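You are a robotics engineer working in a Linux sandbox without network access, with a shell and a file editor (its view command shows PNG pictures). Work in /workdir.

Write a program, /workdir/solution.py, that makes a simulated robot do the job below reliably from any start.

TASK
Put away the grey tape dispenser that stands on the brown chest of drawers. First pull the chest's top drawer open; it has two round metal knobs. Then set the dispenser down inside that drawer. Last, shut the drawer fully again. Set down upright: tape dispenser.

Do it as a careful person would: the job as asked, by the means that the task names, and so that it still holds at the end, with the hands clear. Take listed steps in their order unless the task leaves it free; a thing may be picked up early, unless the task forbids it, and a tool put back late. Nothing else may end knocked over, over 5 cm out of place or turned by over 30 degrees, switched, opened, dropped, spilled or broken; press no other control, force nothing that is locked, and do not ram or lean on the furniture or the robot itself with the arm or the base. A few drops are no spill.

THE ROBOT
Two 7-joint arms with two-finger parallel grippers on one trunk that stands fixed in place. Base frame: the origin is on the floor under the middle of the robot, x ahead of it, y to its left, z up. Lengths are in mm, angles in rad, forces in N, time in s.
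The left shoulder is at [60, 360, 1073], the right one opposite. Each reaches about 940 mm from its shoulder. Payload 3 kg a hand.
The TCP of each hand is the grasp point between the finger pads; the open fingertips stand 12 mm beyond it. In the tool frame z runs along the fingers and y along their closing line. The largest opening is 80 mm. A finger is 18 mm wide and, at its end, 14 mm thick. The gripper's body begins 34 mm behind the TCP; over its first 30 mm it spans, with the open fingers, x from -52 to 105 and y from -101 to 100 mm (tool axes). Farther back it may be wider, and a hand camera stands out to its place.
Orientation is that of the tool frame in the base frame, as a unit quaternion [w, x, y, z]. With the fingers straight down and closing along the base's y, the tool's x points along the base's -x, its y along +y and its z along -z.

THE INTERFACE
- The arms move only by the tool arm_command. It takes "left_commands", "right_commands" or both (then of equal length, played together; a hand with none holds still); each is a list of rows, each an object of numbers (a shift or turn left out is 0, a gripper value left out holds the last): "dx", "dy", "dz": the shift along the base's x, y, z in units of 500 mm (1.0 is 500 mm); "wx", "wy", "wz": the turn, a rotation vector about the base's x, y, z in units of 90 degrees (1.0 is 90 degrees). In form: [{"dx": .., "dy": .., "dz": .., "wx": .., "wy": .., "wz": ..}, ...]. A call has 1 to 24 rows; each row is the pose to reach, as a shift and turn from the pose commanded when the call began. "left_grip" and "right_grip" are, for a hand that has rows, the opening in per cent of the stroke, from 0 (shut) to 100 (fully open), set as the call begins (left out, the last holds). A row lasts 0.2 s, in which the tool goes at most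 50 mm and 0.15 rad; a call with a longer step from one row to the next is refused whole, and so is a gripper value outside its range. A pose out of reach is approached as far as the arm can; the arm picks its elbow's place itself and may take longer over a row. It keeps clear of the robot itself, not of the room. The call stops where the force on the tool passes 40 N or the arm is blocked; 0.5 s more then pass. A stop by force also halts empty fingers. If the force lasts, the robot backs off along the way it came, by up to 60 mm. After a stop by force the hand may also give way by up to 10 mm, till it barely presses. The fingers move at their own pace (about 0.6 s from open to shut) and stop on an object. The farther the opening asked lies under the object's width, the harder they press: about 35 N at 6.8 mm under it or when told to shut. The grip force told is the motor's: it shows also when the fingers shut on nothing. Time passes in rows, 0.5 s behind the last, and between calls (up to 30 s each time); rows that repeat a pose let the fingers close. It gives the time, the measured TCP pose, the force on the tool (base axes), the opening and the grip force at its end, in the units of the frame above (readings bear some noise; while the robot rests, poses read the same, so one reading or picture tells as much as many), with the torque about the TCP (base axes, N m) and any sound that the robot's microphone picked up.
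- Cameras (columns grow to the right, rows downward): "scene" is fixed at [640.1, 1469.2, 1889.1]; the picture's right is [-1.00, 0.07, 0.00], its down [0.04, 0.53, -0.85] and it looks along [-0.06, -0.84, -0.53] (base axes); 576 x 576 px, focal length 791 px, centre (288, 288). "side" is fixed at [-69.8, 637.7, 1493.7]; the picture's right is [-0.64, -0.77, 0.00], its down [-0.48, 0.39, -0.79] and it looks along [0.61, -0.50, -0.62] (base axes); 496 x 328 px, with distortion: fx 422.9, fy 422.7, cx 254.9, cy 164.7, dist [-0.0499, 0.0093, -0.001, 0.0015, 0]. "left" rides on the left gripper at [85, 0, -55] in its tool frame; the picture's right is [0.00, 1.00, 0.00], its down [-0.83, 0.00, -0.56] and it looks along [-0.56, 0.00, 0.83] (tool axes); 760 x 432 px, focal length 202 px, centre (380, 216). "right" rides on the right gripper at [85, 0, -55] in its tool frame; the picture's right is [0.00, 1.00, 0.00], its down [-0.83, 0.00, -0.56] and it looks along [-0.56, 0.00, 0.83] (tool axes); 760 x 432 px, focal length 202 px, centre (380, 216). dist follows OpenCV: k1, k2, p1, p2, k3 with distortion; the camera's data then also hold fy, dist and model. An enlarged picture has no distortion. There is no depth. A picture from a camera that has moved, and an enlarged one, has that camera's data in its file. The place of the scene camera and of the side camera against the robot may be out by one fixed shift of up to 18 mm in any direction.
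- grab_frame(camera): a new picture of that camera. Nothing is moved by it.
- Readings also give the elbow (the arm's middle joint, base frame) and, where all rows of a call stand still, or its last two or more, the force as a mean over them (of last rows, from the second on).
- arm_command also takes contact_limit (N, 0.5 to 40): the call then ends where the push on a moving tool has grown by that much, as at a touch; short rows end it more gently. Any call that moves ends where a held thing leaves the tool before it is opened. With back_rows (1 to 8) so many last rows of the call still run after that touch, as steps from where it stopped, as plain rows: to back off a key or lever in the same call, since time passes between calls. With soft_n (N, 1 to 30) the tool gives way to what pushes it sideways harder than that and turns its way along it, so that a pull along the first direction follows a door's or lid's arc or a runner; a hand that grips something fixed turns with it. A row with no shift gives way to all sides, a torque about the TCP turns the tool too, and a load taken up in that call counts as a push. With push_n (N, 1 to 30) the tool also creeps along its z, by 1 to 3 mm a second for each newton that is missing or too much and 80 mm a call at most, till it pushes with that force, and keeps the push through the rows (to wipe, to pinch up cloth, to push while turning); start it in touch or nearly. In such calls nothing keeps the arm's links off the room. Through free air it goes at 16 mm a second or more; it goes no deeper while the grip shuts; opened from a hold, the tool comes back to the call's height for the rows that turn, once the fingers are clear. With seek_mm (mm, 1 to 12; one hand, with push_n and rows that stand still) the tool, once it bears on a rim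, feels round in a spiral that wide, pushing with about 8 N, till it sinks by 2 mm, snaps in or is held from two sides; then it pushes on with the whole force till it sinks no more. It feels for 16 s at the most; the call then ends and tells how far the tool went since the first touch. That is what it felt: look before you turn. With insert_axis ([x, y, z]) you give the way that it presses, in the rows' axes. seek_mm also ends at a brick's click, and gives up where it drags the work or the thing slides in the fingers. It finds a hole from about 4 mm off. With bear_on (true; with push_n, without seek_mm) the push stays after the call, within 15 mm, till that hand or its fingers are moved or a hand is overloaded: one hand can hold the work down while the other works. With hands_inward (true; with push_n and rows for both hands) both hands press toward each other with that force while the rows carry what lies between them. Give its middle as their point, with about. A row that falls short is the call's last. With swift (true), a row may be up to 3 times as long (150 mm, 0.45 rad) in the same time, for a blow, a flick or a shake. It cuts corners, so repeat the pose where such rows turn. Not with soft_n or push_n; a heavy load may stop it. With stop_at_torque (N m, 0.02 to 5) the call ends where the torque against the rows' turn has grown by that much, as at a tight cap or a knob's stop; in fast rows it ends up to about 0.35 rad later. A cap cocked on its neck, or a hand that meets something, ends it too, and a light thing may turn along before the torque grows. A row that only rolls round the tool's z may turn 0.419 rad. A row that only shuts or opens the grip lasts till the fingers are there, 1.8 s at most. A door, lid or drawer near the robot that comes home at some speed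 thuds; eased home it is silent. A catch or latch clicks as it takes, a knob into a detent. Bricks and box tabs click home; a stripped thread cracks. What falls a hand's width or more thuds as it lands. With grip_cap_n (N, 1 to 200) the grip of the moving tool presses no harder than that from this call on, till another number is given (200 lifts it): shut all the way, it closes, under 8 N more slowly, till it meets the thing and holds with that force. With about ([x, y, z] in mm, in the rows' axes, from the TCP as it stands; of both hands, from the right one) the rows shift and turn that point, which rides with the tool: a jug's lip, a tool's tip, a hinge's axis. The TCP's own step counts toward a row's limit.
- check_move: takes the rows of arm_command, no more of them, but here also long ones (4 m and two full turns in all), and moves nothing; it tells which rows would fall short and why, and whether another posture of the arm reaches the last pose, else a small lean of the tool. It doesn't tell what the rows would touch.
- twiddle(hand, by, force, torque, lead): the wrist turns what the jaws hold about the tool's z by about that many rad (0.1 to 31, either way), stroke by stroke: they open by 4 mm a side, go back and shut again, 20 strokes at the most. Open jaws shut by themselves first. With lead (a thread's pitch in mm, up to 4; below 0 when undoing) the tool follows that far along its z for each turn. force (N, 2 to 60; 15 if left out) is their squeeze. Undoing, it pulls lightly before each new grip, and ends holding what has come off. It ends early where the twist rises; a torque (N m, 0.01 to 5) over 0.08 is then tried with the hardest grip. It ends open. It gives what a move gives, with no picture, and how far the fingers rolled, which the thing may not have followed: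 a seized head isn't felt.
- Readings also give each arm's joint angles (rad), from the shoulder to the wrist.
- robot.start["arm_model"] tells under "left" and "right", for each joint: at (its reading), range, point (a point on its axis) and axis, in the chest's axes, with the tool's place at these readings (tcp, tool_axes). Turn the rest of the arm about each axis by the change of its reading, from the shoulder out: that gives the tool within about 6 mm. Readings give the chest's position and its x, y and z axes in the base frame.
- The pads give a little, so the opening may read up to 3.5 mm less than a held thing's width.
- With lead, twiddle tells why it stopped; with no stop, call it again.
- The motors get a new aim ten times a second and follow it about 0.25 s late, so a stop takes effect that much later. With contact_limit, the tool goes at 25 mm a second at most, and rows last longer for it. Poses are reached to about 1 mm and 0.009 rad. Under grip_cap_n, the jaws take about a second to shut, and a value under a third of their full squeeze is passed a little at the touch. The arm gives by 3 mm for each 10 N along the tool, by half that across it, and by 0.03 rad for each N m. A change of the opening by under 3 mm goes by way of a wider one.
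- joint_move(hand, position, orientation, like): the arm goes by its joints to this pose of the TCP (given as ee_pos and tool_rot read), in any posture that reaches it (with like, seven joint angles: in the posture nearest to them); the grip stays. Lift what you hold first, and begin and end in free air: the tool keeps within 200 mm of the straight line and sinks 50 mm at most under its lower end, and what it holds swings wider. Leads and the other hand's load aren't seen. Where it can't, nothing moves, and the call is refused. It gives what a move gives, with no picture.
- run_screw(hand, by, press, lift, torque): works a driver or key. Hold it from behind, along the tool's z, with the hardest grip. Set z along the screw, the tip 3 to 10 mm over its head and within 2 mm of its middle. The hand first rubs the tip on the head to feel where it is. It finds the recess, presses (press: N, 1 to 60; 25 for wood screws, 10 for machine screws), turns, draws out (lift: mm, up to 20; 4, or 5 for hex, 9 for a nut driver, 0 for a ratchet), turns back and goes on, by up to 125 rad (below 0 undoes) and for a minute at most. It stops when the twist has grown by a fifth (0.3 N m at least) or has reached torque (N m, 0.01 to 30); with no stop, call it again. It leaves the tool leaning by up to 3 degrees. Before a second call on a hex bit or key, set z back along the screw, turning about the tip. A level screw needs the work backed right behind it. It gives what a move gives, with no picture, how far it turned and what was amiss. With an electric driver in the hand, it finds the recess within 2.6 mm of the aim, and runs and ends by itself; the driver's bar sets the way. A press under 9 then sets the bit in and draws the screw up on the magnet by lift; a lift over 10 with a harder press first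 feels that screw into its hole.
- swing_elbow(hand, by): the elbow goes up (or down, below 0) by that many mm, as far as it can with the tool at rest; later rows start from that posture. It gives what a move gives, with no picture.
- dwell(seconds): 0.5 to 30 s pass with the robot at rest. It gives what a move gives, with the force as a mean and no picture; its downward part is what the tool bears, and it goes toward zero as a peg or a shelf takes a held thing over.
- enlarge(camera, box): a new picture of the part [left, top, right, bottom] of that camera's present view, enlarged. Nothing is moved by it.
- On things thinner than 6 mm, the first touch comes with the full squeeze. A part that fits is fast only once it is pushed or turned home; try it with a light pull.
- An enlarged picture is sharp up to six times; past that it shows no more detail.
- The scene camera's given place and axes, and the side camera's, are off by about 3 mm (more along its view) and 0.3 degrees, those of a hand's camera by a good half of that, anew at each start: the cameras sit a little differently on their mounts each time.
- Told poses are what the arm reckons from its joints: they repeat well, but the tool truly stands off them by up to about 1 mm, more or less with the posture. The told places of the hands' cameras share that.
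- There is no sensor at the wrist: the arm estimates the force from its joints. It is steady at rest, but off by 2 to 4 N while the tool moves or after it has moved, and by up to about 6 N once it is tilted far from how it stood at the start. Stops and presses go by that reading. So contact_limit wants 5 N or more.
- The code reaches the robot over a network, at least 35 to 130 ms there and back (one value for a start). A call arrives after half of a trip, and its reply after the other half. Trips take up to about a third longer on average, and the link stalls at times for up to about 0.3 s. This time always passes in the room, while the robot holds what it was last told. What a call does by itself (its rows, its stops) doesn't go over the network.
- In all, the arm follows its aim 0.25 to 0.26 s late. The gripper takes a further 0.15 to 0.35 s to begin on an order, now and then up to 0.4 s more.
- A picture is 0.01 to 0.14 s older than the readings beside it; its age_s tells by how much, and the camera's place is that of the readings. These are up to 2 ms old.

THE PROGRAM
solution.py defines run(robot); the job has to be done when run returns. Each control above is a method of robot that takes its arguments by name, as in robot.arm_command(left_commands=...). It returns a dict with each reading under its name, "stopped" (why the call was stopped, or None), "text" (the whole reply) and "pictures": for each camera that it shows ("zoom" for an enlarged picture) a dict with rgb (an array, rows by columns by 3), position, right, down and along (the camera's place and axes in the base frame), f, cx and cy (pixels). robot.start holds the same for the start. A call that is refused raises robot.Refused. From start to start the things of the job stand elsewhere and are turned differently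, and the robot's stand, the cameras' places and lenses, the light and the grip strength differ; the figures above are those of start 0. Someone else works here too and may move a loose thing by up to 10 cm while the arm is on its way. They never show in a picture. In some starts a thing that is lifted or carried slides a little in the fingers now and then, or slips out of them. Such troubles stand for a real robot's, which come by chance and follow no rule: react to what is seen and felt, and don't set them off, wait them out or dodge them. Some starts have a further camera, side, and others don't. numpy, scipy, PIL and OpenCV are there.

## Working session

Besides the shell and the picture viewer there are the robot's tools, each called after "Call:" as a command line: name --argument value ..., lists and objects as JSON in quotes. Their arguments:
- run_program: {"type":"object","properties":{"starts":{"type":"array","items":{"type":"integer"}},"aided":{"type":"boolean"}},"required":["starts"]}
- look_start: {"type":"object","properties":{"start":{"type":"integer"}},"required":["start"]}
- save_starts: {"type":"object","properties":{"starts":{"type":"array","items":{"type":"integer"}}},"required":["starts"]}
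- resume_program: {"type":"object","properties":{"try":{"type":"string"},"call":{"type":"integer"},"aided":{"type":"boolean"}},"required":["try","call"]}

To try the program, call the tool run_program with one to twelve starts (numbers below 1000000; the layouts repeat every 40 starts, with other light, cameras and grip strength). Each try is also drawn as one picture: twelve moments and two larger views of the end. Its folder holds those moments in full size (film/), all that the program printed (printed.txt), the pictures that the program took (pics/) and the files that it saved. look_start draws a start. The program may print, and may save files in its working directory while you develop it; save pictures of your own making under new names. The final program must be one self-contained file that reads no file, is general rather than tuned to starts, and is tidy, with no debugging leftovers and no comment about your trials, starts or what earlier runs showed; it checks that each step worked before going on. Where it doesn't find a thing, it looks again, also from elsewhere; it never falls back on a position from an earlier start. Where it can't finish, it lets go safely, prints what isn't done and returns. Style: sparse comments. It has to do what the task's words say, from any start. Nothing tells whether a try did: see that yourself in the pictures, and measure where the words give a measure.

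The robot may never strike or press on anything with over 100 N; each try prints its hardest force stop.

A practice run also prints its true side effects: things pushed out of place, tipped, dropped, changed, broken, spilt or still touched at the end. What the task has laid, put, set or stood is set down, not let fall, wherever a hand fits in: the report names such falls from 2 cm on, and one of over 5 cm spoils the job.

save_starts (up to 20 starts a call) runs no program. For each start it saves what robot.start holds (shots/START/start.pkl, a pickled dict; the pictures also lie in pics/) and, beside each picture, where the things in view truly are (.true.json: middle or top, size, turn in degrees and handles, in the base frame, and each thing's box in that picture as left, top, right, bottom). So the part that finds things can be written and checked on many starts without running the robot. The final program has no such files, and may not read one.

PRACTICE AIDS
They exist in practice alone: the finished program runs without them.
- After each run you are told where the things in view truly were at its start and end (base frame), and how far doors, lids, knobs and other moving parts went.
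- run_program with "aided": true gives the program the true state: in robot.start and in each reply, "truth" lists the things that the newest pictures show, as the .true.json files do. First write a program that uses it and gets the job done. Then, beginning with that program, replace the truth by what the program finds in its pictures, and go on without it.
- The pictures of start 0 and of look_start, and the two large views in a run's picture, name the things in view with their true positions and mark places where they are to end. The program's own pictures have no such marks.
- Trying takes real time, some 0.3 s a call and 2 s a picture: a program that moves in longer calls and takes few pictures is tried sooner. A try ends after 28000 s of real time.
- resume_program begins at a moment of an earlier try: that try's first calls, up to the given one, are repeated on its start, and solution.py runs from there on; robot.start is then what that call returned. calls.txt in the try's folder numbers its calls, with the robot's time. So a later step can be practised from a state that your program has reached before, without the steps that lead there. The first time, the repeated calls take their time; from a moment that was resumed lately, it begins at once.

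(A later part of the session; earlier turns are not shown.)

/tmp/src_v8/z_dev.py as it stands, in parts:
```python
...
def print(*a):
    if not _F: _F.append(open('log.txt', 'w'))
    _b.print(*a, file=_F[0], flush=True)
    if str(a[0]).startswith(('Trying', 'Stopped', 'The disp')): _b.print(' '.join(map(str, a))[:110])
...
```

Call:
run_program --starts '[116,117,118,119,120,121,122,123,124,125,126,127]'

```text
start 116: the program ran to its end; ended at 161 s after 85 calls; force stops 0; side effects: none; picture: runs/044_start116/film.png
truly, at the start (base frame, mm): top supply chest drawer middle [852.0, 75.0, 749.0], slid to 0.0 (shut 0.0, open 343.0); tape dispenser middle [825.0, 42.0, 916.0], turned 23.0 degrees; mug middle [688.0, 227.0, 927.0], turned -115.0 degrees; hole punch lever middle [903.0, 257.0, 938.0], turned to -0.0 degrees (shut 0.0, open 16.0); hole punch middle [895.0, 264.0, 899.0], turned 45.0 degrees
truly, at the end (base frame, mm): top supply chest drawer middle [852.0, 75.0, 749.0], slid to -0.0 (shut 0.0, open 343.0); tape dispenser middle [783.0, 204.0, 751.0], turned 30.0 degrees; folded cleaning cloth middle [1094.0, -66.0, 890.0], turned -45.0 degrees; pencil middle [747.0, 47.0, 726.0], turned -47.0 degrees; pencil middle [735.0, 37.0, 719.0], turned -48.0 degrees; pencil middle [747.0, 46.0, 719.0], turned -47.0 degrees
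truly, parts that move: top supply chest drawer slides from 0 (shut) to 343 (open) mm: 0 at the start, 0 to 298.3 on the way, -0 at the end; hole punch lever turns from 0 (shut) to 16 (open) degrees: -0 at the start, -0 to -0 on the way, -0 at the end; second supply chest drawer slides from 0 (shut) to 343 (open) mm: 0 at the start, 0 to 0 on the way, 0 at the end
The dispenser stands in the top drawer, and the drawer is shut.

start 117: the program ran to its end; ended at 242 s after 120 calls; force stops 0; side effects: none; picture: runs/044_start117/film.png
truly, at the start (base frame, mm): top supply chest drawer middle [888.0, 39.0, 749.0], slid to 0.0 (shut 0.0, open 343.0); tape dispenser middle [853.0, -40.0, 916.0], turned -167.0 degrees; mug middle [745.0, 170.0, 927.0], turned -115.0 degrees
truly, at the end (base frame, mm): top supply chest drawer middle [888.0, 39.0, 749.0], slid to 0.0 (shut 0.0, open 343.0); tape dispenser middle [927.0, 8.0, 751.0], turned 108.0 degrees; mug middle [745.0, 170.0, 927.0], turned -115.0 degrees; hole punch lever middle [960.0, 200.0, 938.0], turned to -0.0 degrees (shut 0.0, open 16.0); hole punch middle [953.0, 207.0, 899.0], turned 45.0 degrees
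truly, parts that move: top supply chest drawer slides from 0 (shut) to 343 (open) mm: 0 at the start, 0 to 300.4 on the way, 0 at the end; hole punch lever turns from 0 (shut) to 16 (open) degrees: -0 at the start, -0 to -0 on the way, -0 at the end; second supply chest drawer slides from 0 (shut) to 343 (open) mm: 0 at the start, 0 to 0 on the way, 0 at the end
Trying again: the dispenser is not where it should be
Trying again: the dispenser slipped out of the fingers
The dispenser stands in the top drawer, and the drawer is shut.

start 118: the program ran to its end; ended at 148 s after 79 calls; force stops 0; side effects: none; picture: runs/044_start118/film.png
truly, at the start (base frame, mm): top supply chest drawer middle [923.0, 4.0, 749.0], slid to 0.0 (shut 0.0, open 343.0); tape dispenser middle [878.0, -75.0, 916.0], turned 168.0 degrees; mug middle [667.0, 200.0, 927.0], turned -115.0 degrees; hole punch lever middle [882.0, 231.0, 938.0], turned to -0.0 degrees (shut 0.0, open 16.0); hole punch middle [875.0, 238.0, 899.0], turned 45.0 degrees
truly, at the end (base frame, mm): top supply chest drawer middle [923.0, 4.0, 749.0], slid to 0.0 (shut 0.0, open 343.0); tape dispenser middle [959.0, -64.0, 751.0], turned 106.0 degrees; mug middle [667.0, 200.0, 927.0], turned -115.0 degrees; hole punch lever middle [882.0, 231.0, 938.0], turned to -0.0 degrees (shut 0.0, open 16.0); hole punch middle [875.0, 238.0, 899.0], turned 45.0 degrees
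truly, parts that move: top supply chest drawer slides from 0 (shut) to 343 (open) mm: 0 at the start, 0 to 300.1 on the way, 0 at the end; hole punch lever turns from 0 (shut) to 16 (open) degrees: -0 at the start, -0 to -0 on the way, -0 at the end; second supply chest drawer slides from 0 (shut) to 343 (open) mm: 0 at the start, 0 to 0 on the way, 0 at the end
The dispenser stands in the top drawer, and the drawer is shut.

start 119: the program ran to its end; ended at 153 s after 78 calls; force stops 0; side effects: none; picture: runs/044_start119/film.png
truly, at the start (base frame, mm): top supply chest drawer middle [852.0, 4.0, 749.0], slid to 0.0 (shut 0.0, open 343.0); tape dispenser middle [784.0, 39.0, 916.0], turned 73.0 degrees; mug middle [664.0, 181.0, 927.0], turned -115.0 degrees; hole punch lever middle [878.0, 211.0, 938.0], turned to -0.0 degrees (shut 0.0, open 16.0); hole punch middle [870.0, 218.0, 899.0], turned 45.0 degrees
truly, at the end (base frame, mm): top supply chest drawer middle [852.0, 4.0, 749.0], slid to -0.0 (shut 0.0, open 343.0); tape dispenser middle [877.0, 23.0, 751.0], turned 90.0 degrees; folded cleaning cloth middle [1094.0, -137.0, 890.0], turned -45.0 degrees
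truly, parts that move: top supply chest drawer slides from 0 (shut) to 343 (open) mm: 0 at the start, 0 to 299.1 on the way, -0 at the end; hole punch lever turns from 0 (shut) to 16 (open) degrees: -0 at the start, -0 to -0 on the way, -0 at the end; second supply chest drawer slides from 0 (shut) to 343 (open) mm: 0 at the start, 0 to 0 on the way, 0 at the end
The dispenser stands in the top drawer, and the drawer is shut.

start 120: the program ran to its end; ended at 161 s after 85 calls; force stops 0; side effects: none; picture: runs/044_start120/film.png
truly, at the start (base frame, mm): top supply chest drawer middle [705.0, -50.0, 749.0], slid to 0.0 (shut 0.0, open 343.0); tape dispenser middle [750.0, -116.0, 916.0], turned 57.0 degrees; mug middle [697.0, 163.0, 927.0], turned -160.0 degrees; folded cleaning cloth middle [777.0, -320.0, 890.0], turned -90.0 degrees; hole punch lever middle [870.0, 33.0, 938.0], turned to -0.0 degrees (shut 0.0, open 16.0); hole punch middle [870.0, 43.0, 899.0], turned 0.0 degrees
truly, at the end (base frame, mm): top supply chest drawer middle [705.0, -50.0, 749.0], slid to 0.0 (shut 0.0, open 343.0); tape dispenser middle [690.0, -258.0, 751.0], turned 45.0 degrees; mug middle [697.0, 163.0, 927.0], turned -160.0 degrees; hole punch lever middle [870.0, 33.0, 938.0], turned to -0.0 degrees (shut 0.0, open 16.0); hole punch middle [870.0, 43.0, 899.0], turned 0.0 degrees
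truly, parts that move: top supply chest drawer slides from 0 (shut) to 343 (open) mm: 0 at the start, 0 to 259.4 on the way, 0 at the end; hole punch lever turns from 0 (shut) to 16 (open) degrees: -0 at the start, -0 to -0 on the way, -0 at the end; second supply chest drawer slides from 0 (shut) to 343 (open) mm: 0 at the start, 0 to 0 on the way, 0 at the end
The dispenser stands in the top drawer, and the drawer is shut.

start 121: the program ran to its end; ended at 199 s after 99 calls; force stops 0; side effects: none; picture: runs/044_start121/film.png
truly, at the start (base frame, mm): top supply chest drawer middle [888.0, -32.0, 749.0], slid to 0.0 (shut 0.0, open 343.0); tape dispenser middle [887.0, -59.0, 916.0], turned 120.0 degrees
truly, at the end (base frame, mm): top supply chest drawer middle [888.0, -32.0, 749.0], slid to 0.0 (shut 0.0, open 343.0); tape dispenser middle [867.0, 48.0, 751.0], turned 165.0 degrees; mug middle [730.0, 115.0, 927.0], turned -115.0 degrees; pencil middle [782.0, -60.0, 726.0], turned -47.0 degrees; pencil middle [770.0, -69.0, 719.0], turned -48.0 degrees; pencil middle [783.0, -60.0, 719.0], turned -47.0 degrees; hole punch lever middle [944.0, 145.0, 938.0], turned to -0.0 degrees (shut 0.0, open 16.0); hole punch middle [937.0, 152.0, 899.0], turned 45.0 degrees
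truly, parts that move: top supply chest drawer slides from 0 (shut) to 343 (open) mm: 0 at the start, 0 to 300.6 on the way, 0 at the end; hole punch lever turns from 0 (shut) to 16 (open) degrees: -0 at the start, -0 to -0 on the way, -0 at the end; second supply chest drawer slides from 0 (shut) to 343 (open) mm: 0 at the start, 0 to 0 on the way, 0 at the end
The dispenser stands in the top drawer, and the drawer is shut.

start 122: the program ran to its end; ended at 179 s after 94 calls; force stops 0; side effects: none; picture: runs/044_start122/film.png
truly, at the start (base frame, mm): top supply chest drawer middle [755.0, -100.0, 749.0], slid to 0.0 (shut 0.0, open 343.0); tape dispenser middle [751.0, -163.0, 916.0], turned -33.0 degrees; mug middle [747.0, 131.0, 927.0], turned -160.0 degrees; folded cleaning cloth middle [827.0, -370.0, 890.0], turned -90.0 degrees; hole punch lever middle [920.0, 0.0, 938.0], turned to -0.0 degrees (shut 0.0, open 16.0); hole punch middle [920.0, 10.0, 899.0], turned 0.0 degrees
truly, at the end (base frame, mm): top supply chest drawer middle [755.0, -100.0, 749.0], slid to 0.0 (shut 0.0, open 343.0); tape dispenser middle [799.0, 41.0, 751.0], turned -30.0 degrees; mug middle [747.0, 131.0, 927.0], turned -160.0 degrees; hole punch lever middle [920.0, 0.0, 938.0], turned to -0.0 degrees (shut 0.0, open 16.0); hole punch middle [920.0, 10.0, 899.0], turned 0.0 degrees
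truly, parts that move: top supply chest drawer slides from 0 (shut) to 343 (open) mm: 0 at the start, 0 to 299.7 on the way, 0 at the end; hole punch lever turns from 0 (shut) to 16 (open) degrees: -0 at the start, -0 to -0 on the way, -0 at the end; second supply chest drawer slides from 0 (shut) to 343 (open) mm: 0 at the start, 0 to 0 on the way, 0 at the end
Trying again: the dispenser is not where it should be
The dispenser stands in the top drawer, and the drawer is shut.

start 123: the program ran to its end; ended at 175 s after 95 calls; force stops 0; side effects: none; picture: runs/044_start123/film.png
truly, at the start (base frame, mm): top supply chest drawer middle [705.0, -50.0, 749.0], slid to 0.0 (shut 0.0, open 343.0); tape dispenser middle [732.0, -154.0, 916.0], turned 3.0 degrees; mug middle [639.0, 270.0, 927.0], turned -160.0 degrees; folded cleaning cloth middle [777.0, -320.0, 890.0], turned -90.0 degrees; hole punch lever middle [812.0, 140.0, 938.0], turned to -0.0 degrees (shut 0.0, open 16.0); hole punch middle [812.0, 150.0, 899.0], turned 0.0 degrees
truly, at the end (base frame, mm): top supply chest drawer middle [705.0, -50.0, 749.0], slid to 0.0 (shut 0.0, open 343.0); tape dispenser middle [718.0, -47.0, 751.0], turned -45.0 degrees; mug middle [639.0, 270.0, 927.0], turned -160.0 degrees; hole punch lever middle [812.0, 140.0, 938.0], turned to -0.0 degrees (shut 0.0, open 16.0); hole punch middle [812.0, 150.0, 899.0], turned 0.0 degrees
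truly, parts that move: top supply chest drawer slides from 0 (shut) to 343 (open) mm: 0 at the start, 0 to 259.8 on the way, 0 at the end; hole punch lever turns from 0 (shut) to 16 (open) degrees: -0 at the start, -0 to -0 on the way, -0 at the end; second supply chest drawer slides from 0 (shut) to 343 (open) mm: 0 at the start, 0 to 0 on the way, 0 at the end
Trying again: the dispenser is not where it should be
The dispenser stands in the top drawer, and the drawer is shut.

start 124: the program ran to its end; ended at 143 s after 77 calls; force stops 0; side effects: none; picture: runs/044_start124/film.png
truly, at the start (base frame, mm): top supply chest drawer middle [817.0, 110.0, 749.0], slid to 0.0 (shut 0.0, open 343.0); tape dispenser middle [878.0, 44.0, 916.0], turned -139.0 degrees; mug middle [608.0, 307.0, 927.0], turned -115.0 degrees; hole punch lever middle [823.0, 337.0, 938.0], turned to -0.0 degrees (shut 0.0, open 16.0); hole punch middle [815.0, 344.0, 899.0], turned 45.0 degrees
truly, at the end (base frame, mm): top supply chest drawer middle [817.0, 110.0, 749.0], slid to 0.0 (shut 0.0, open 343.0); tape dispenser middle [853.0, 146.0, 751.0], turned -91.0 degrees; folded cleaning cloth middle [1059.0, -31.0, 890.0], turned -45.0 degrees
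truly, parts that move: top supply chest drawer slides from 0 (shut) to 343 (open) mm: 0 at the start, 0 to 299.3 on the way, 0 at the end; hole punch lever turns from 0 (shut) to 16 (open) degrees: -0 at the start, -0 to -0 on the way, -0 at the end; second supply chest drawer slides from 0 (shut) to 343 (open) mm: 0 at the start, 0 to 0 on the way, 0 at the end
The dispenser stands in the top drawer, and the drawer is shut.

start 125: the program ran to its end; ended at 167 s after 84 calls; force stops 0; side effects: none; picture: runs/044_start125/film.png
truly, at the start (base frame, mm): top supply chest drawer middle [817.0, 110.0, 749.0], slid to 0.0 (shut 0.0, open 343.0); tape dispenser middle [948.0, 206.0, 916.0], turned -161.0 degrees; mug middle [630.0, 375.0, 927.0], turned -115.0 degrees; hole punch lever middle [845.0, 406.0, 938.0], turned to -0.0 degrees (shut 0.0, open 16.0); hole punch middle [838.0, 413.0, 899.0], turned 45.0 degrees
truly, at the end (base frame, mm): top supply chest drawer middle [817.0, 110.0, 749.0], slid to 0.0 (shut 0.0, open 343.0); tape dispenser middle [746.0, 238.0, 751.0], turned -60.0 degrees; folded cleaning cloth middle [1059.0, -31.0, 890.0], turned -45.0 degrees; pencil middle [712.0, 82.0, 726.0], turned -47.0 degrees; pencil middle [700.0, 72.0, 719.0], turned -48.0 degrees; pencil middle [712.0, 82.0, 719.0], turned -47.0 degrees
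truly, parts that move: top supply chest drawer slides from 0 (shut) to 343 (open) mm: 0 at the start, 0 to 298.5 on the way, 0 at the end; hole punch lever turns from 0 (shut) to 16 (open) degrees: -0 at the start, -0 to -0 on the way, -0 at the end; second supply chest drawer slides from 0 (shut) to 343 (open) mm: 0 at the start, 0 to 0 on the way, 0 at the end
The dispenser stands in the top drawer, and the drawer is shut.

start 126: the program ran to its end; ended at 161 s after 84 calls; force stops 0; side effects: none; picture: runs/044_start126/film.png
truly, at the start (base frame, mm): top supply chest drawer middle [888.0, 110.0, 749.0], slid to 0.0 (shut 0.0, open 343.0); tape dispenser middle [834.0, 74.0, 916.0], turned -23.0 degrees; mug middle [747.0, 239.0, 927.0], turned -115.0 degrees
truly, at the end (base frame, mm): top supply chest drawer middle [888.0, 110.0, 749.0], slid to -0.0 (shut 0.0, open 343.0); tape dispenser middle [905.0, 121.0, 751.0], turned -90.0 degrees; mug middle [747.0, 239.0, 927.0], turned -115.0 degrees; hole punch lever middle [961.0, 269.0, 938.0], turned to -0.0 degrees (shut 0.0, open 16.0); hole punch middle [954.0, 276.0, 899.0], turned 45.0 degrees
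truly, parts that move: top supply chest drawer slides from 0 (shut) to 343 (open) mm: 0 at the start, 0 to 300.3 on the way, -0 at the end; hole punch lever turns from 0 (shut) to 16 (open) degrees: -0 at the start, -0 to -0 on the way, -0 at the end; second supply chest drawer slides from 0 (shut) to 343 (open) mm: 0 at the start, 0 to 0 on the way, 0 at the end
The dispenser stands in the top drawer, and the drawer is shut.

start 127: the program ran to its end; ended at 225 s after 113 calls; force stops 0; side effects: none; picture: runs/044_start127/film.png
truly, at the start (base frame, mm): top supply chest drawer middle [550.0, 656.0, 749.0], slid to 0.0 (shut 0.0, open 343.0); tape dispenser middle [573.0, 653.0, 916.0], turned 119.0 degrees; mug middle [281.0, 647.0, 927.0], turned -70.0 degrees; hole punch lever middle [411.0, 820.0, 938.0], turned to -0.0 degrees (shut 0.0, open 16.0); hole punch middle [401.0, 820.0, 899.0], turned 90.0 degrees
truly, at the end (base frame, mm): top supply chest drawer middle [550.0, 656.0, 749.0], slid to -0.0 (shut 0.0, open 343.0); tape dispenser middle [547.0, 686.0, 751.0], turned 119.0 degrees; mug middle [281.0, 647.0, 927.0], turned -70.0 degrees; hole punch lever middle [411.0, 820.0, 938.0], turned to -0.0 degrees (shut 0.0, open 16.0); hole punch middle [401.0, 820.0, 899.0], turned 90.0 degrees
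truly, parts that move: top supply chest drawer slides from 0 (shut) to 343 (open) mm: 0 at the start, 0 to 299.1 on the way, -0 at the end; hole punch lever turns from 0 (shut) to 16 (open) degrees: -0 at the start, -0 to -0 on the way, -0 at the end; second supply chest drawer slides from 0 (shut) to 343 (open) mm: 0 at the start, 0 to 0 on the way, 0 at the end
Trying again: the dispenser slipped out of the fingers
The dispenser stands in the top drawer, and the drawer is shut.
```

```bash
cd /workdir && cmp solution.py runs/044_start127/solution.py && echo same && cp solution.py keep/final_v3.py && rm -rf /tmp/src_v9 && cp -r src /tmp/src_v9; ls runs | tail -3; ls runs/044_start127/film; awk 'length>120' solution.py | wc -l; grep -n "open(\|pickle\|truth\|import " solution.py; grep -n "#" solution.py
```

```text
same
044_start125
044_start126
044_start127
00_0s.png
01_17s.png
02_32s.png
03_51s.png
04_66s.png
05_91s.png
06_104s.png
07_127s.png
08_147s.png
09_174s.png
10_195s.png
11_225s.png
0
2:import copy
3:import functools
4:import itertools
5:from collections import Counter
6:from typing import NamedTuple
8:import cv2
9:import numpy as np
10:from scipy import ndimage, optimize
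11:from scipy.spatial.transform import Rotation
16:# The chest, in its own frame: x into it from the knobs' rims, y to the left, z from the floor.
24:# The dispenser, in its own frame: x from the cutter to the roll, z up from its foot.
30:# Mug, hole punch and cloth, by the shade they show in, as boxes in their own frames.
38:# The walls and the shelf, as boxes in the chest's frame.
42:# The robot: its pads and fingertips beyond the TCP, the arm's give in mm per N, and parts to keep clear of.
394:# It rests on its foot, on either side or on the cutter's end.
625:# Near its middle it can be carried; by an end it can only be slid.
```

```bash
cd /workdir && python - <<'E'
from PIL import Image, ImageDraw
import glob,re
W=Image.new('RGB',(6*260,4*200))
for i,s in enumerate(range(116,128)):
    d=f'runs/044_start{s}'
    calls=[l.split() for l in open(d+'/calls.txt')]
    pics=sorted(glob.glob(d+'/pics/*.png'))
    # hand picture taken after the set-down (7 grabs before the end) and the last film frame
    grabs=[p for p in pics if not p.split('/')[-1].startswith('000')]
    a=Image.open(grabs[-7]).convert('RGB'); b=Image.open(sorted(glob.glob(d+'/film/*.png'))[-1]).convert('RGB')
    w,h=a.size; a=a.crop((w//2-int(h*.55),0,w//2+int(h*.55),int(h*.85))).resize((260,200)); b=b.resize((260,200))
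    x,y=(i%3)*520,(i//3)*200
    W.paste(a,(x,y)); W.paste(b,(x+260,y)); ImageDraw.Draw(W).text((x+4,y+4),str(s),fill=(255,255,0))
    print(s,len(grabs),grabs[-7].split('/')[-1])
W.save('/tmp/m044.png')
E
```

```text
116 20 070_left.png
117 30 111_right.png
118 20 065_right.png
119 20 065_right.png
120 20 071_right.png
121 25 088_left.png
122 25 083_right.png
123 25 087_right.png
124 20 064_right.png
125 20 072_left.png
126 20 073_left.png
127 27 106_left.png
```

View /tmp/m044.png

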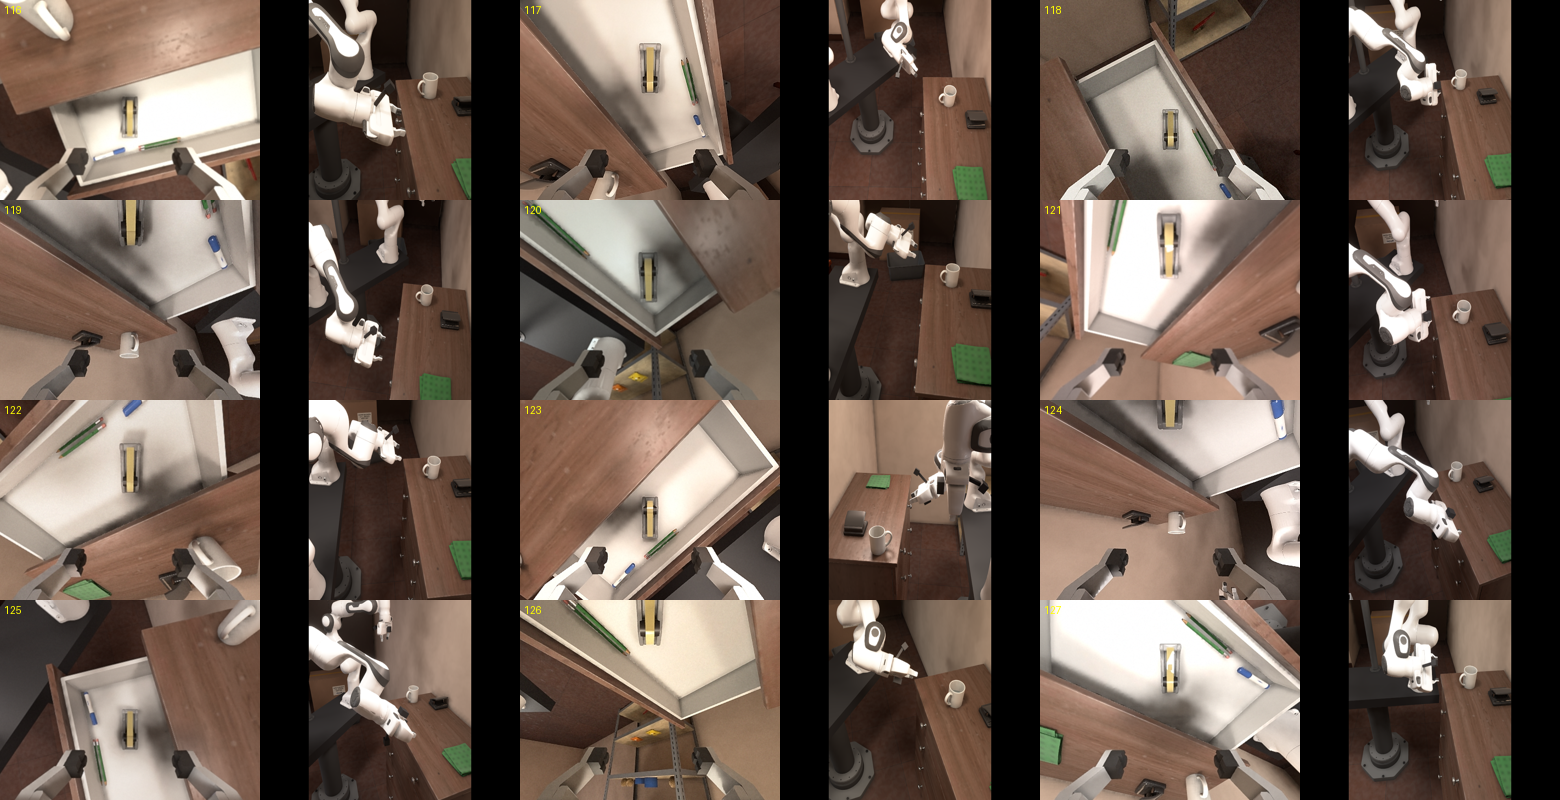

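```bash
cd /workdir && python - <<'E'
from PIL import Image, ImageDraw
import glob
W=Image.new('RGB',(7*230,4*260))
for r,s in enumerate((117,122,123,127)):
    fs=sorted(glob.glob(f'runs/044_start{s}/film/*.png'))[2:9]
    for c,f in enumerate(fs):
        a=Image.open(f).convert('RGB'); w,h=a.size
        a=a.crop((int(w*.18),int(h*.1),int(w*.82),int(h*.95))).resize((230,260))
        W.paste(a,(c*230,r*260)); ImageDraw.Draw(W).text((c*230+3,r*260+3),f'{s} '+f.split('_')[-1][:-4],fill=(255,255,0))
W.save('/tmp/m044b.png')
E
```

```text
(no output)
```

View /tmp/m044b.png

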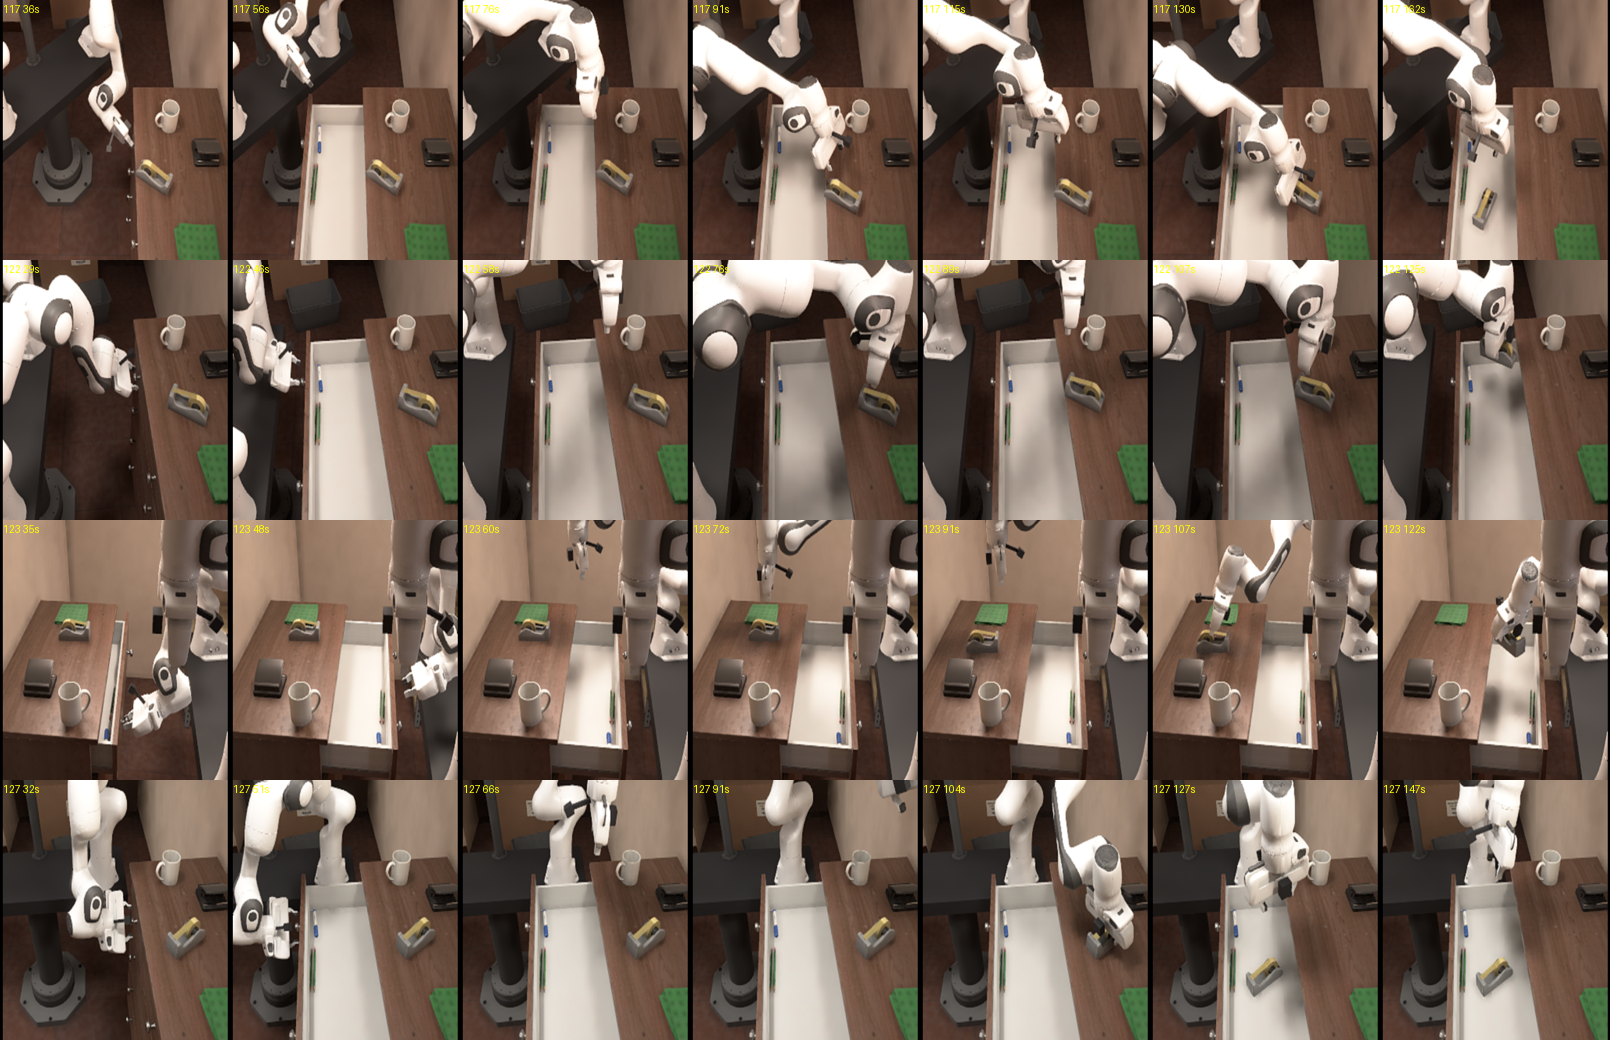

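Call:
run_program --starts '[129,131,133,135,138,142,143,144,146,147,152,155]'

```text
start 129: the program ran to its end; ended at 155 s after 82 calls; force stops 0; side effects: none; picture: runs/045_start129/film.png
truly, at the start (base frame, mm): top supply chest drawer middle [923.0, 4.0, 749.0], slid to 0.0 (shut 0.0, open 343.0); tape dispenser middle [814.0, 73.0, 916.0], turned -19.0 degrees; mug middle [655.0, 188.0, 927.0], turned -115.0 degrees; hole punch lever middle [869.0, 218.0, 938.0], turned to -0.0 degrees (shut 0.0, open 16.0); hole punch middle [862.0, 225.0, 899.0], turned 45.0 degrees
truly, at the end (base frame, mm): top supply chest drawer middle [923.0, 4.0, 749.0], slid to 0.0 (shut 0.0, open 343.0); tape dispenser middle [908.0, 92.0, 751.0], turned 0.0 degrees; mug middle [655.0, 188.0, 927.0], turned -115.0 degrees; hole punch lever middle [869.0, 218.0, 938.0], turned to -0.0 degrees (shut 0.0, open 16.0); hole punch middle [862.0, 225.0, 899.0], turned 45.0 degrees
truly, parts that move: top supply chest drawer slides from 0 (shut) to 343 (open) mm: 0 at the start, 0 to 299.7 on the way, 0 at the end; hole punch lever turns from 0 (shut) to 16 (open) degrees: -0 at the start, -0 to -0 on the way, -0 at the end; second supply chest drawer slides from 0 (shut) to 343 (open) mm: 0 at the start, 0 to 0 on the way, 0 at the end
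The dispenser stands in the top drawer, and the drawer is shut.

start 131: the program ran to its end; ended at 158 s after 82 calls; force stops 0; side effects: none; picture: runs/045_start131/film.png
truly, at the start (base frame, mm): top supply chest drawer middle [755.0, -200.0, 749.0], slid to 0.0 (shut 0.0, open 343.0); tape dispenser middle [918.0, -134.0, 916.0], turned -178.0 degrees; mug middle [818.0, 120.0, 927.0], turned -160.0 degrees; folded cleaning cloth middle [827.0, -470.0, 890.0], turned -90.0 degrees
truly, at the end (base frame, mm): top supply chest drawer middle [755.0, -200.0, 749.0], slid to 0.0 (shut 0.0, open 343.0); tape dispenser middle [810.0, -199.0, 751.0], turned 120.0 degrees; mug middle [818.0, 120.0, 927.0], turned -160.0 degrees
truly, parts that move: top supply chest drawer slides from 0 (shut) to 343 (open) mm: 0 at the start, 0 to 300.1 on the way, 0 at the end; hole punch lever turns from 0 (shut) to 16 (open) degrees: -0 at the start, -0 to -0 on the way, -0 at the end; second supply chest drawer slides from 0 (shut) to 343 (open) mm: 0 at the start, 0 to 0 on the way, 0 at the end
The dispenser stands in the top drawer, and the drawer is shut.

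start 133: the program ran to its end; ended at 229 s after 117 calls; force stops 0; side effects: none; picture: runs/045_start133/film.png
truly, at the start (base frame, mm): top supply chest drawer middle [923.0, 4.0, 749.0], slid to 0.0 (shut 0.0, open 343.0); tape dispenser middle [907.0, -13.0, 916.0], turned -160.0 degrees; mug middle [711.0, 204.0, 927.0], turned -115.0 degrees
truly, at the end (base frame, mm): top supply chest drawer middle [923.0, 4.0, 749.0], slid to -0.0 (shut 0.0, open 343.0); tape dispenser middle [895.0, 72.0, 751.0], turned 150.0 degrees; mug middle [711.0, 204.0, 927.0], turned -115.0 degrees; pencil middle [818.0, -24.0, 726.0], turned -47.0 degrees; pencil middle [806.0, -34.0, 719.0], turned -48.0 degrees; pencil middle [818.0, -24.0, 719.0], turned -47.0 degrees; hole punch lever middle [925.0, 234.0, 938.0], turned to -0.0 degrees (shut 0.0, open 16.0); hole punch middle [918.0, 242.0, 899.0], turned 45.0 degrees
truly, parts that move: top supply chest drawer slides from 0 (shut) to 343 (open) mm: 0 at the start, 0 to 300.3 on the way, -0 at the end; hole punch lever turns from 0 (shut) to 16 (open) degrees: -0 at the start, -0 to -0 on the way, -0 at the end; second supply chest drawer slides from 0 (shut) to 343 (open) mm: 0 at the start, 0 to 0 on the way, 0 at the end
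Trying again: the dispenser is not where it should be
The dispenser stands in the top drawer, and the drawer is shut.

start 135: the program ran to its end; ended at 209 s after 103 calls; force stops 0; side effects: none; picture: runs/045_start135/film.png
truly, at the start (base frame, mm): top supply chest drawer middle [888.0, 39.0, 749.0], slid to 0.0 (shut 0.0, open 343.0); tape dispenser middle [851.0, -38.0, 916.0], turned -20.0 degrees; mug middle [690.0, 225.0, 927.0], turned -115.0 degrees; hole punch lever middle [905.0, 255.0, 938.0], turned to -0.0 degrees (shut 0.0, open 16.0); hole punch middle [897.0, 262.0, 899.0], turned 45.0 degrees
truly, at the end (base frame, mm): top supply chest drawer middle [888.0, 39.0, 749.0], slid to -0.0 (shut 0.0, open 343.0); tape dispenser middle [870.0, 122.0, 751.0], turned 0.0 degrees; mug middle [690.0, 225.0, 927.0], turned -115.0 degrees; hole punch lever middle [905.0, 255.0, 938.0], turned to -0.0 degrees (shut 0.0, open 16.0); hole punch middle [897.0, 262.0, 899.0], turned 45.0 degrees
truly, parts that move: top supply chest drawer slides from 0 (shut) to 343 (open) mm: 0 at the start, 0 to 300.1 on the way, -0 at the end; hole punch lever turns from 0 (shut) to 16 (open) degrees: -0 at the start, -0 to -0 on the way, -0 at the end; second supply chest drawer slides from 0 (shut) to 343 (open) mm: 0 at the start, 0 to 0 on the way, 0 at the end
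The dispenser stands in the top drawer, and the drawer is shut.

start 138: the program ran to its end; ended at 189 s after 97 calls; force stops 0; side effects: none; picture: runs/045_start138/film.png
truly, at the start (base frame, mm): top supply chest drawer middle [852.0, 4.0, 749.0], slid to 0.0 (shut 0.0, open 343.0); tape dispenser middle [837.0, 8.0, 916.0], turned 87.0 degrees; mug middle [695.0, 149.0, 927.0], turned -115.0 degrees; hole punch lever middle [910.0, 179.0, 938.0], turned to -0.0 degrees (shut 0.0, open 16.0); hole punch middle [902.0, 186.0, 899.0], turned 45.0 degrees
truly, at the end (base frame, mm): top supply chest drawer middle [852.0, 4.0, 749.0], slid to -0.0 (shut 0.0, open 343.0); tape dispenser middle [870.0, 22.0, 751.0], turned 105.0 degrees; folded cleaning cloth middle [1094.0, -137.0, 890.0], turned -45.0 degrees
truly, parts that move: top supply chest drawer slides from 0 (shut) to 343 (open) mm: 0 at the start, 0 to 299.6 on the way, -0 at the end; hole punch lever turns from 0 (shut) to 16 (open) degrees: -0 at the start, -0 to -0 on the way, -0 at the end; second supply chest drawer slides from 0 (shut) to 343 (open) mm: 0 at the start, 0 to 0 on the way, 0 at the end
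The dispenser stands in the top drawer, and the drawer is shut.

start 142: the program ran to its end; ended at 194 s after 102 calls; force stops 0; side effects: none; picture: runs/045_start142/film.png
truly, at the start (base frame, mm): top supply chest drawer middle [755.0, -200.0, 749.0], slid to 0.0 (shut 0.0, open 343.0); tape dispenser middle [858.0, -135.0, 916.0], turned 0.0 degrees; mug middle [689.0, 120.0, 927.0], turned -160.0 degrees; hole punch lever middle [862.0, -10.0, 938.0], turned to -0.0 degrees (shut 0.0, open 16.0); hole punch middle [862.0, 0.0, 899.0], turned 0.0 degrees
truly, at the end (base frame, mm): top supply chest drawer middle [755.0, -200.0, 749.0], slid to 0.0 (shut 0.0, open 343.0); tape dispenser middle [799.0, -130.0, 751.0], turned -30.0 degrees; mug middle [689.0, 120.0, 927.0], turned -160.0 degrees; hole punch lever middle [862.0, -10.0, 938.0], turned to -0.0 degrees (shut 0.0, open 16.0); hole punch middle [862.0, 0.0, 899.0], turned 0.0 degrees
truly, parts that move: top supply chest drawer slides from 0 (shut) to 343 (open) mm: 0 at the start, 0 to 300.3 on the way, 0 at the end; hole punch lever turns from 0 (shut) to 16 (open) degrees: -0 at the start, -0 to -0 on the way, -0 at the end; second supply chest drawer slides from 0 (shut) to 343 (open) mm: 0 at the start, 0 to 0 on the way, 0 at the end
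The dispenser stands in the top drawer, and the drawer is shut.

start 143: the program ran to its end; ended at 149 s after 79 calls; force stops 0; side effects: none; picture: runs/045_start143/film.png
truly, at the start (base frame, mm): top supply chest drawer middle [600.0, 606.0, 749.0], slid to 0.0 (shut 0.0, open 343.0); tape dispenser middle [465.0, 584.0, 916.0], turned -83.0 degrees; mug middle [344.0, 597.0, 927.0], turned -70.0 degrees; hole punch lever middle [474.0, 770.0, 938.0], turned to -0.0 degrees (shut 0.0, open 16.0); hole punch middle [464.0, 770.0, 899.0], turned 90.0 degrees
truly, at the end (base frame, mm): top supply chest drawer middle [600.0, 606.0, 749.0], slid to -0.0 (shut 0.0, open 343.0); tape dispenser middle [532.0, 662.0, 751.0], turned -30.0 degrees; mug middle [344.0, 597.0, 927.0], turned -70.0 degrees; hole punch lever middle [474.0, 770.0, 938.0], turned to -0.0 degrees (shut 0.0, open 16.0); hole punch middle [464.0, 770.0, 899.0], turned 90.0 degrees
truly, parts that move: top supply chest drawer slides from 0 (shut) to 343 (open) mm: 0 at the start, 0 to 299.9 on the way, -0 at the end; hole punch lever turns from 0 (shut) to 16 (open) degrees: -0 at the start, -0 to -0 on the way, -0 at the end; second supply chest drawer slides from 0 (shut) to 343 (open) mm: 0 at the start, 0 to 0 on the way, 0 at the end
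The dispenser stands in the top drawer, and the drawer is shut.

start 144: the program ran to its end; ended at 171 s after 97 calls; force stops 0; side effects: none; picture: runs/045_start144/film.png
truly, at the start (base frame, mm): top supply chest drawer middle [705.0, -50.0, 749.0], slid to 0.0 (shut 0.0, open 343.0); tape dispenser middle [804.0, -82.0, 916.0], turned -21.0 degrees; mug middle [697.0, 167.0, 927.0], turned -160.0 degrees; folded cleaning cloth middle [777.0, -320.0, 890.0], turned -90.0 degrees; hole punch lever middle [870.0, 37.0, 938.0], turned to -0.0 degrees (shut 0.0, open 16.0); hole punch middle [870.0, 47.0, 899.0], turned 0.0 degrees
truly, at the end (base frame, mm): top supply chest drawer middle [705.0, -50.0, 749.0], slid to 0.0 (shut 0.0, open 343.0); tape dispenser middle [712.0, 91.0, 751.0], turned -45.0 degrees; mug middle [697.0, 167.0, 927.0], turned -160.0 degrees; hole punch lever middle [870.0, 37.0, 938.0], turned to -0.0 degrees (shut 0.0, open 16.0); hole punch middle [870.0, 47.0, 899.0], turned 0.0 degrees
truly, parts that move: top supply chest drawer slides from 0 (shut) to 343 (open) mm: 0 at the start, 0 to 259.3 on the way, 0 at the end; hole punch lever turns from 0 (shut) to 16 (open) degrees: -0 at the start, -0 to -0 on the way, -0 at the end; second supply chest drawer slides from 0 (shut) to 343 (open) mm: 0 at the start, 0 to 0 on the way, 0 at the end
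Trying again: the dispenser is not where it should be
The dispenser stands in the top drawer, and the drawer is shut.

start 146: the program ran to its end; ended at 201 s after 105 calls; force stops 1, the hardest at 40 N; side effects: none; picture: runs/045_start146/film.png
truly, at the start (base frame, mm): top supply chest drawer middle [958.0, 39.0, 749.0], slid to 0.0 (shut 0.0, open 343.0); tape dispenser middle [915.0, -108.0, 916.0], turned 138.0 degrees; mug middle [817.0, 169.0, 927.0], turned -115.0 degrees
truly, at the end (base frame, mm): top supply chest drawer middle [958.0, 39.0, 749.0], slid to 0.0 (shut 0.0, open 343.0); tape dispenser middle [929.0, 104.0, 751.0], turned 150.0 degrees; mug middle [817.0, 169.0, 927.0], turned -115.0 degrees; pencil middle [853.0, 11.0, 726.0], turned -47.0 degrees; pencil middle [841.0, 1.0, 719.0], turned -48.0 degrees; pencil middle [853.0, 11.0, 719.0], turned -47.0 degrees; hole punch lever middle [1031.0, 199.0, 938.0], turned to -0.0 degrees (shut 0.0, open 16.0); hole punch middle [1024.0, 206.0, 899.0], turned 45.0 degrees
truly, parts that move: top supply chest drawer slides from 0 (shut) to 343 (open) mm: 0 at the start, 0 to 297.9 on the way, 0 at the end; hole punch lever turns from 0 (shut) to 16 (open) degrees: -0 at the start, -0 to -0 on the way, -0 at the end; second supply chest drawer slides from 0 (shut) to 343 (open) mm: 0 at the start, 0 to 0 on the way, 0 at the end
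The dispenser stands in the top drawer, and the drawer is shut.

start 147: the program ran to its end; ended at 345 s after 179 calls; force stops 0; side effects: none; picture: runs/045_start147/film.png
truly, at the start (base frame, mm): top supply chest drawer middle [958.0, 39.0, 749.0], slid to 0.0 (shut 0.0, open 343.0); tape dispenser middle [865.0, 172.0, 916.0], turned 67.0 degrees; mug middle [763.0, 296.0, 927.0], turned -115.0 degrees
truly, at the end (base frame, mm): top supply chest drawer middle [958.0, 39.0, 749.0], slid to 0.0 (shut 0.0, open 343.0); tape dispenser middle [929.0, 129.0, 751.0], turned 127.0 degrees; mug middle [763.0, 296.0, 927.0], turned -115.0 degrees; pencil middle [853.0, 11.0, 726.0], turned -47.0 degrees; pencil middle [841.0, 2.0, 719.0], turned -47.0 degrees; marker pen middle [709.0, 161.0, 724.0], turned -41.0 degrees; pencil middle [853.0, 11.0, 719.0], turned -47.0 degrees
truly, parts that move: top supply chest drawer slides from 0 (shut) to 343 (open) mm: 0 at the start, 0 to 329.9 on the way, 0 at the end; hole punch lever turns from 0 (shut) to 16 (open) degrees: -0 at the start, -0 to -0 on the way, -0 at the end; second supply chest drawer slides from 0 (shut) to 343 (open) mm: 0 at the start, 0 to 0 on the way, 0 at the end
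Trying again: the dispenser is not where it should be
Trying again: the dispenser slipped out of the fingers
The dispenser stands in the top drawer, and the drawer is shut.

start 152: the program ran to its end; ended at 231 s after 115 calls; force stops 0; side effects: none; picture: runs/045_start152/film.png
truly, at the start (base frame, mm): top supply chest drawer middle [755.0, 0.0, 749.0], slid to 0.0 (shut 0.0, open 343.0); tape dispenser middle [904.0, -122.0, 916.0], turned 1.0 degrees; mug middle [747.0, 207.0, 927.0], turned -160.0 degrees; folded cleaning cloth middle [827.0, -270.0, 890.0], turned -90.0 degrees; hole punch lever middle [920.0, 76.0, 938.0], turned to -0.0 degrees (shut 0.0, open 16.0); hole punch middle [920.0, 86.0, 899.0], turned 0.0 degrees
truly, at the end (base frame, mm): top supply chest drawer middle [755.0, 0.0, 749.0], slid to -0.0 (shut 0.0, open 343.0); tape dispenser middle [800.0, 70.0, 751.0], turned -30.0 degrees; mug middle [747.0, 207.0, 927.0], turned -160.0 degrees; hole punch lever middle [920.0, 76.0, 938.0], turned to -0.0 degrees (shut 0.0, open 16.0); hole punch middle [920.0, 86.0, 899.0], turned 0.0 degrees
truly, parts that move: top supply chest drawer slides from 0 (shut) to 343 (open) mm: 0 at the start, 0 to 299.6 on the way, -0 at the end; hole punch lever turns from 0 (shut) to 16 (open) degrees: -0 at the start, -0 to -0 on the way, -0 at the end; second supply chest drawer slides from 0 (shut) to 343 (open) mm: 0 at the start, 0 to 0 on the way, 0 at the end
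Trying again: the dispenser is not where it should be
The dispenser stands in the top drawer, and the drawer is shut.

start 155: the program ran to its end; ended at 320 s after 155 calls; force stops 0; side effects: none; picture: runs/045_start155/film.png
truly, at the start (base frame, mm): top supply chest drawer middle [852.0, 4.0, 749.0], slid to 0.0 (shut 0.0, open 343.0); tape dispenser middle [831.0, -22.0, 916.0], turned -69.0 degrees; mug middle [659.0, 262.0, 927.0], turned -115.0 degrees; hole punch lever middle [874.0, 293.0, 938.0], turned to -0.0 degrees (shut 0.0, open 16.0); hole punch middle [866.0, 301.0, 899.0], turned 45.0 degrees
truly, at the end (base frame, mm): top supply chest drawer middle [852.0, 4.0, 749.0], slid to 0.0 (shut 0.0, open 343.0); tape dispenser middle [851.0, 4.0, 751.0], turned -75.0 degrees; folded cleaning cloth middle [1094.0, -136.0, 890.0], turned -45.0 degrees; pencil middle [747.0, -24.0, 726.0], turned -47.0 degrees; pencil middle [735.0, -34.0, 719.0], turned -48.0 degrees; pencil middle [747.0, -24.0, 719.0], turned -47.0 degrees
truly, parts that move: top supply chest drawer slides from 0 (shut) to 343 (open) mm: 0 at the start, 0 to 298.6 on the way, 0 at the end; hole punch lever turns from 0 (shut) to 16 (open) degrees: -0 at the start, -0 to -0 on the way, -0 at the end; second supply chest drawer slides from 0 (shut) to 343 (open) mm: 0 at the start, 0 to 0 on the way, 0 at the end
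Trying again: the dispenser slipped out of the fingers
Trying again: the dispenser is not where it should be
The dispenser stands in the top drawer, and the drawer is shut.
```

```bash
cd /workdir && cat runs/045_start146/printed.txt; awk '{printf "%s:%s:%s ", $1,$2,substr($4,1,1)}' runs/045_start146/calls.txt; echo; awk '{printf "%s:%s:%s ", $1,$2,substr($4,1,1)}' runs/041_start106/calls.txt; echo; grep -i "stop\|force" runs/045_start146/calls.txt | head
```

```text
The dispenser stands in the top drawer, and the drawer is shut.
1:3.8:a 2:4.0:g 3:6.7:a 4:7.0:g 5:16.4:j 6:18.5:j 7:19.3:j 8:19.5:g 9:22.6:a 10:22.7:g 11:25.2:a 12:25.3:g 13:28.4:a 14:31.1:a 15:32.5:a 16:35.5:a 17:38.6:a 18:41.6:a 19:42.5:a 20:44.5:a 21:46.2:a 22:46.3:g 23:48.8:a 24:49.0:g 25:52.2:a 26:52.4:g 27:54.5:j 28:56.6:j 29:56.8:g 30:59.5:j 31:59.7:g 32:62.4:j 33:62.5:g 34:69.1:j 35:69.2:g 36:73.9:a 37:74.0:g 38:77.5:a 39:80.7:a 40:82.1:a 41:85.5:a 42:89.0:a 43:90.5:a 44:92.5:a 45:94.1:a 46:96.5:j 47:98.8:j 48:98.9:g 49:101.5:j 50:101.7:g 51:104.6:j 52:104.8:g 53:111.7:j 54:113.6:j 55:115.4:j 56:117.2:j 57:119.0:j 58:119.2:g 59:124.0:a 60:124.1:g 61:127.3:a 62:129.2:a 63:130.5:a 64:131.9:a 65:136.0:a 66:140.1:a 67:143.4:a 68:144.7:a 69:146.5:a 70:149.8:a 71:149.9:g 72:151.6:j 73:154.0:j 74:155.7:j 75:157.5:j 76:159.4:j 77:160.2:a 78:160.4:g 79:163.7:a 80:163.8:g 81:166.3:a 82:166.4:g 83:169.3:a 84:172.2:a 85:173.6:a 86:176.4:a 87:179.4:a 88:182.3:a 89:183.2:a 90:184.1:a 91:185.0:a 92:185.9:a 93:186.7:a 94:187.6:a 95:188.4:a 96:189.2:a 97:190.1:a 98:192.1:a 99:193.7:a 100:194.6:a 101:194.7:g 102:197.2:a 103:197.3:g 104:200.6:a 105:200.7:g 
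1:3.4:a 2:3.5:g 3:6.5:a 4:6.5:g 5:15.0:j 6:16.8:j 7:17.8:j 8:17.9:g 9:20.9:a 10:21.0:g 11:23.4:a 12:23.5:g 13:26.5:a 14:29.9:a 15:30.7:a 16:33.7:a 17:36.7:a 18:39.6:a 19:40.5:a 20:42.5:a 21:44.1:a 22:44.1:g 23:46.5:a 24:46.6:g 25:49.9:a 26:49.9:g 27:52.0:j 28:54.1:j 29:54.1:g 30:56.7:j 31:56.8:g 32:59.3:j 33:59.3:g 34:65.2:j 35:65.2:g 36:69.8:a 37:69.8:g 38:73.2:a 39:77.0:a 40:78.3:a 41:81.7:a 42:85.1:a 43:86.6:a 44:88.6:a 45:90.2:a 46:92.5:j 47:94.7:j 48:94.8:g 49:97.3:j 50:97.4:g 51:100.3:j 52:100.3:g 53:105.8:j 54:108.3:j 55:110.4:j 56:112.7:j 57:114.8:j 58:115.0:g 59:119.6:a 60:119.7:g 61:123.2:a 62:125.2:a 63:126.4:a 64:127.8:a 65:131.8:a 66:135.8:a 67:138.9:a 68:140.1:a 69:141.9:a 70:145.1:a 71:145.2:g 72:147.6:j 73:149.4:j 74:151.0:j 75:153.6:j 76:155.4:j 77:155.4:g 78:158.6:a 79:158.7:g 80:161.1:a 81:161.2:g 82:164.0:a 83:166.8:a 84:168.1:a 85:170.5:a 86:172.9:a 87:175.2:a 88:177.6:a 89:178.4:a 90:179.2:a 91:180.0:a 92:180.7:a 93:181.5:a 94:182.3:a 95:183.1:a 96:185.1:a 97:187.4:a 98:188.2:a 99:188.3:g 100:190.7:a 101:190.8:g 102:193.8:a 103:193.9:g 
```

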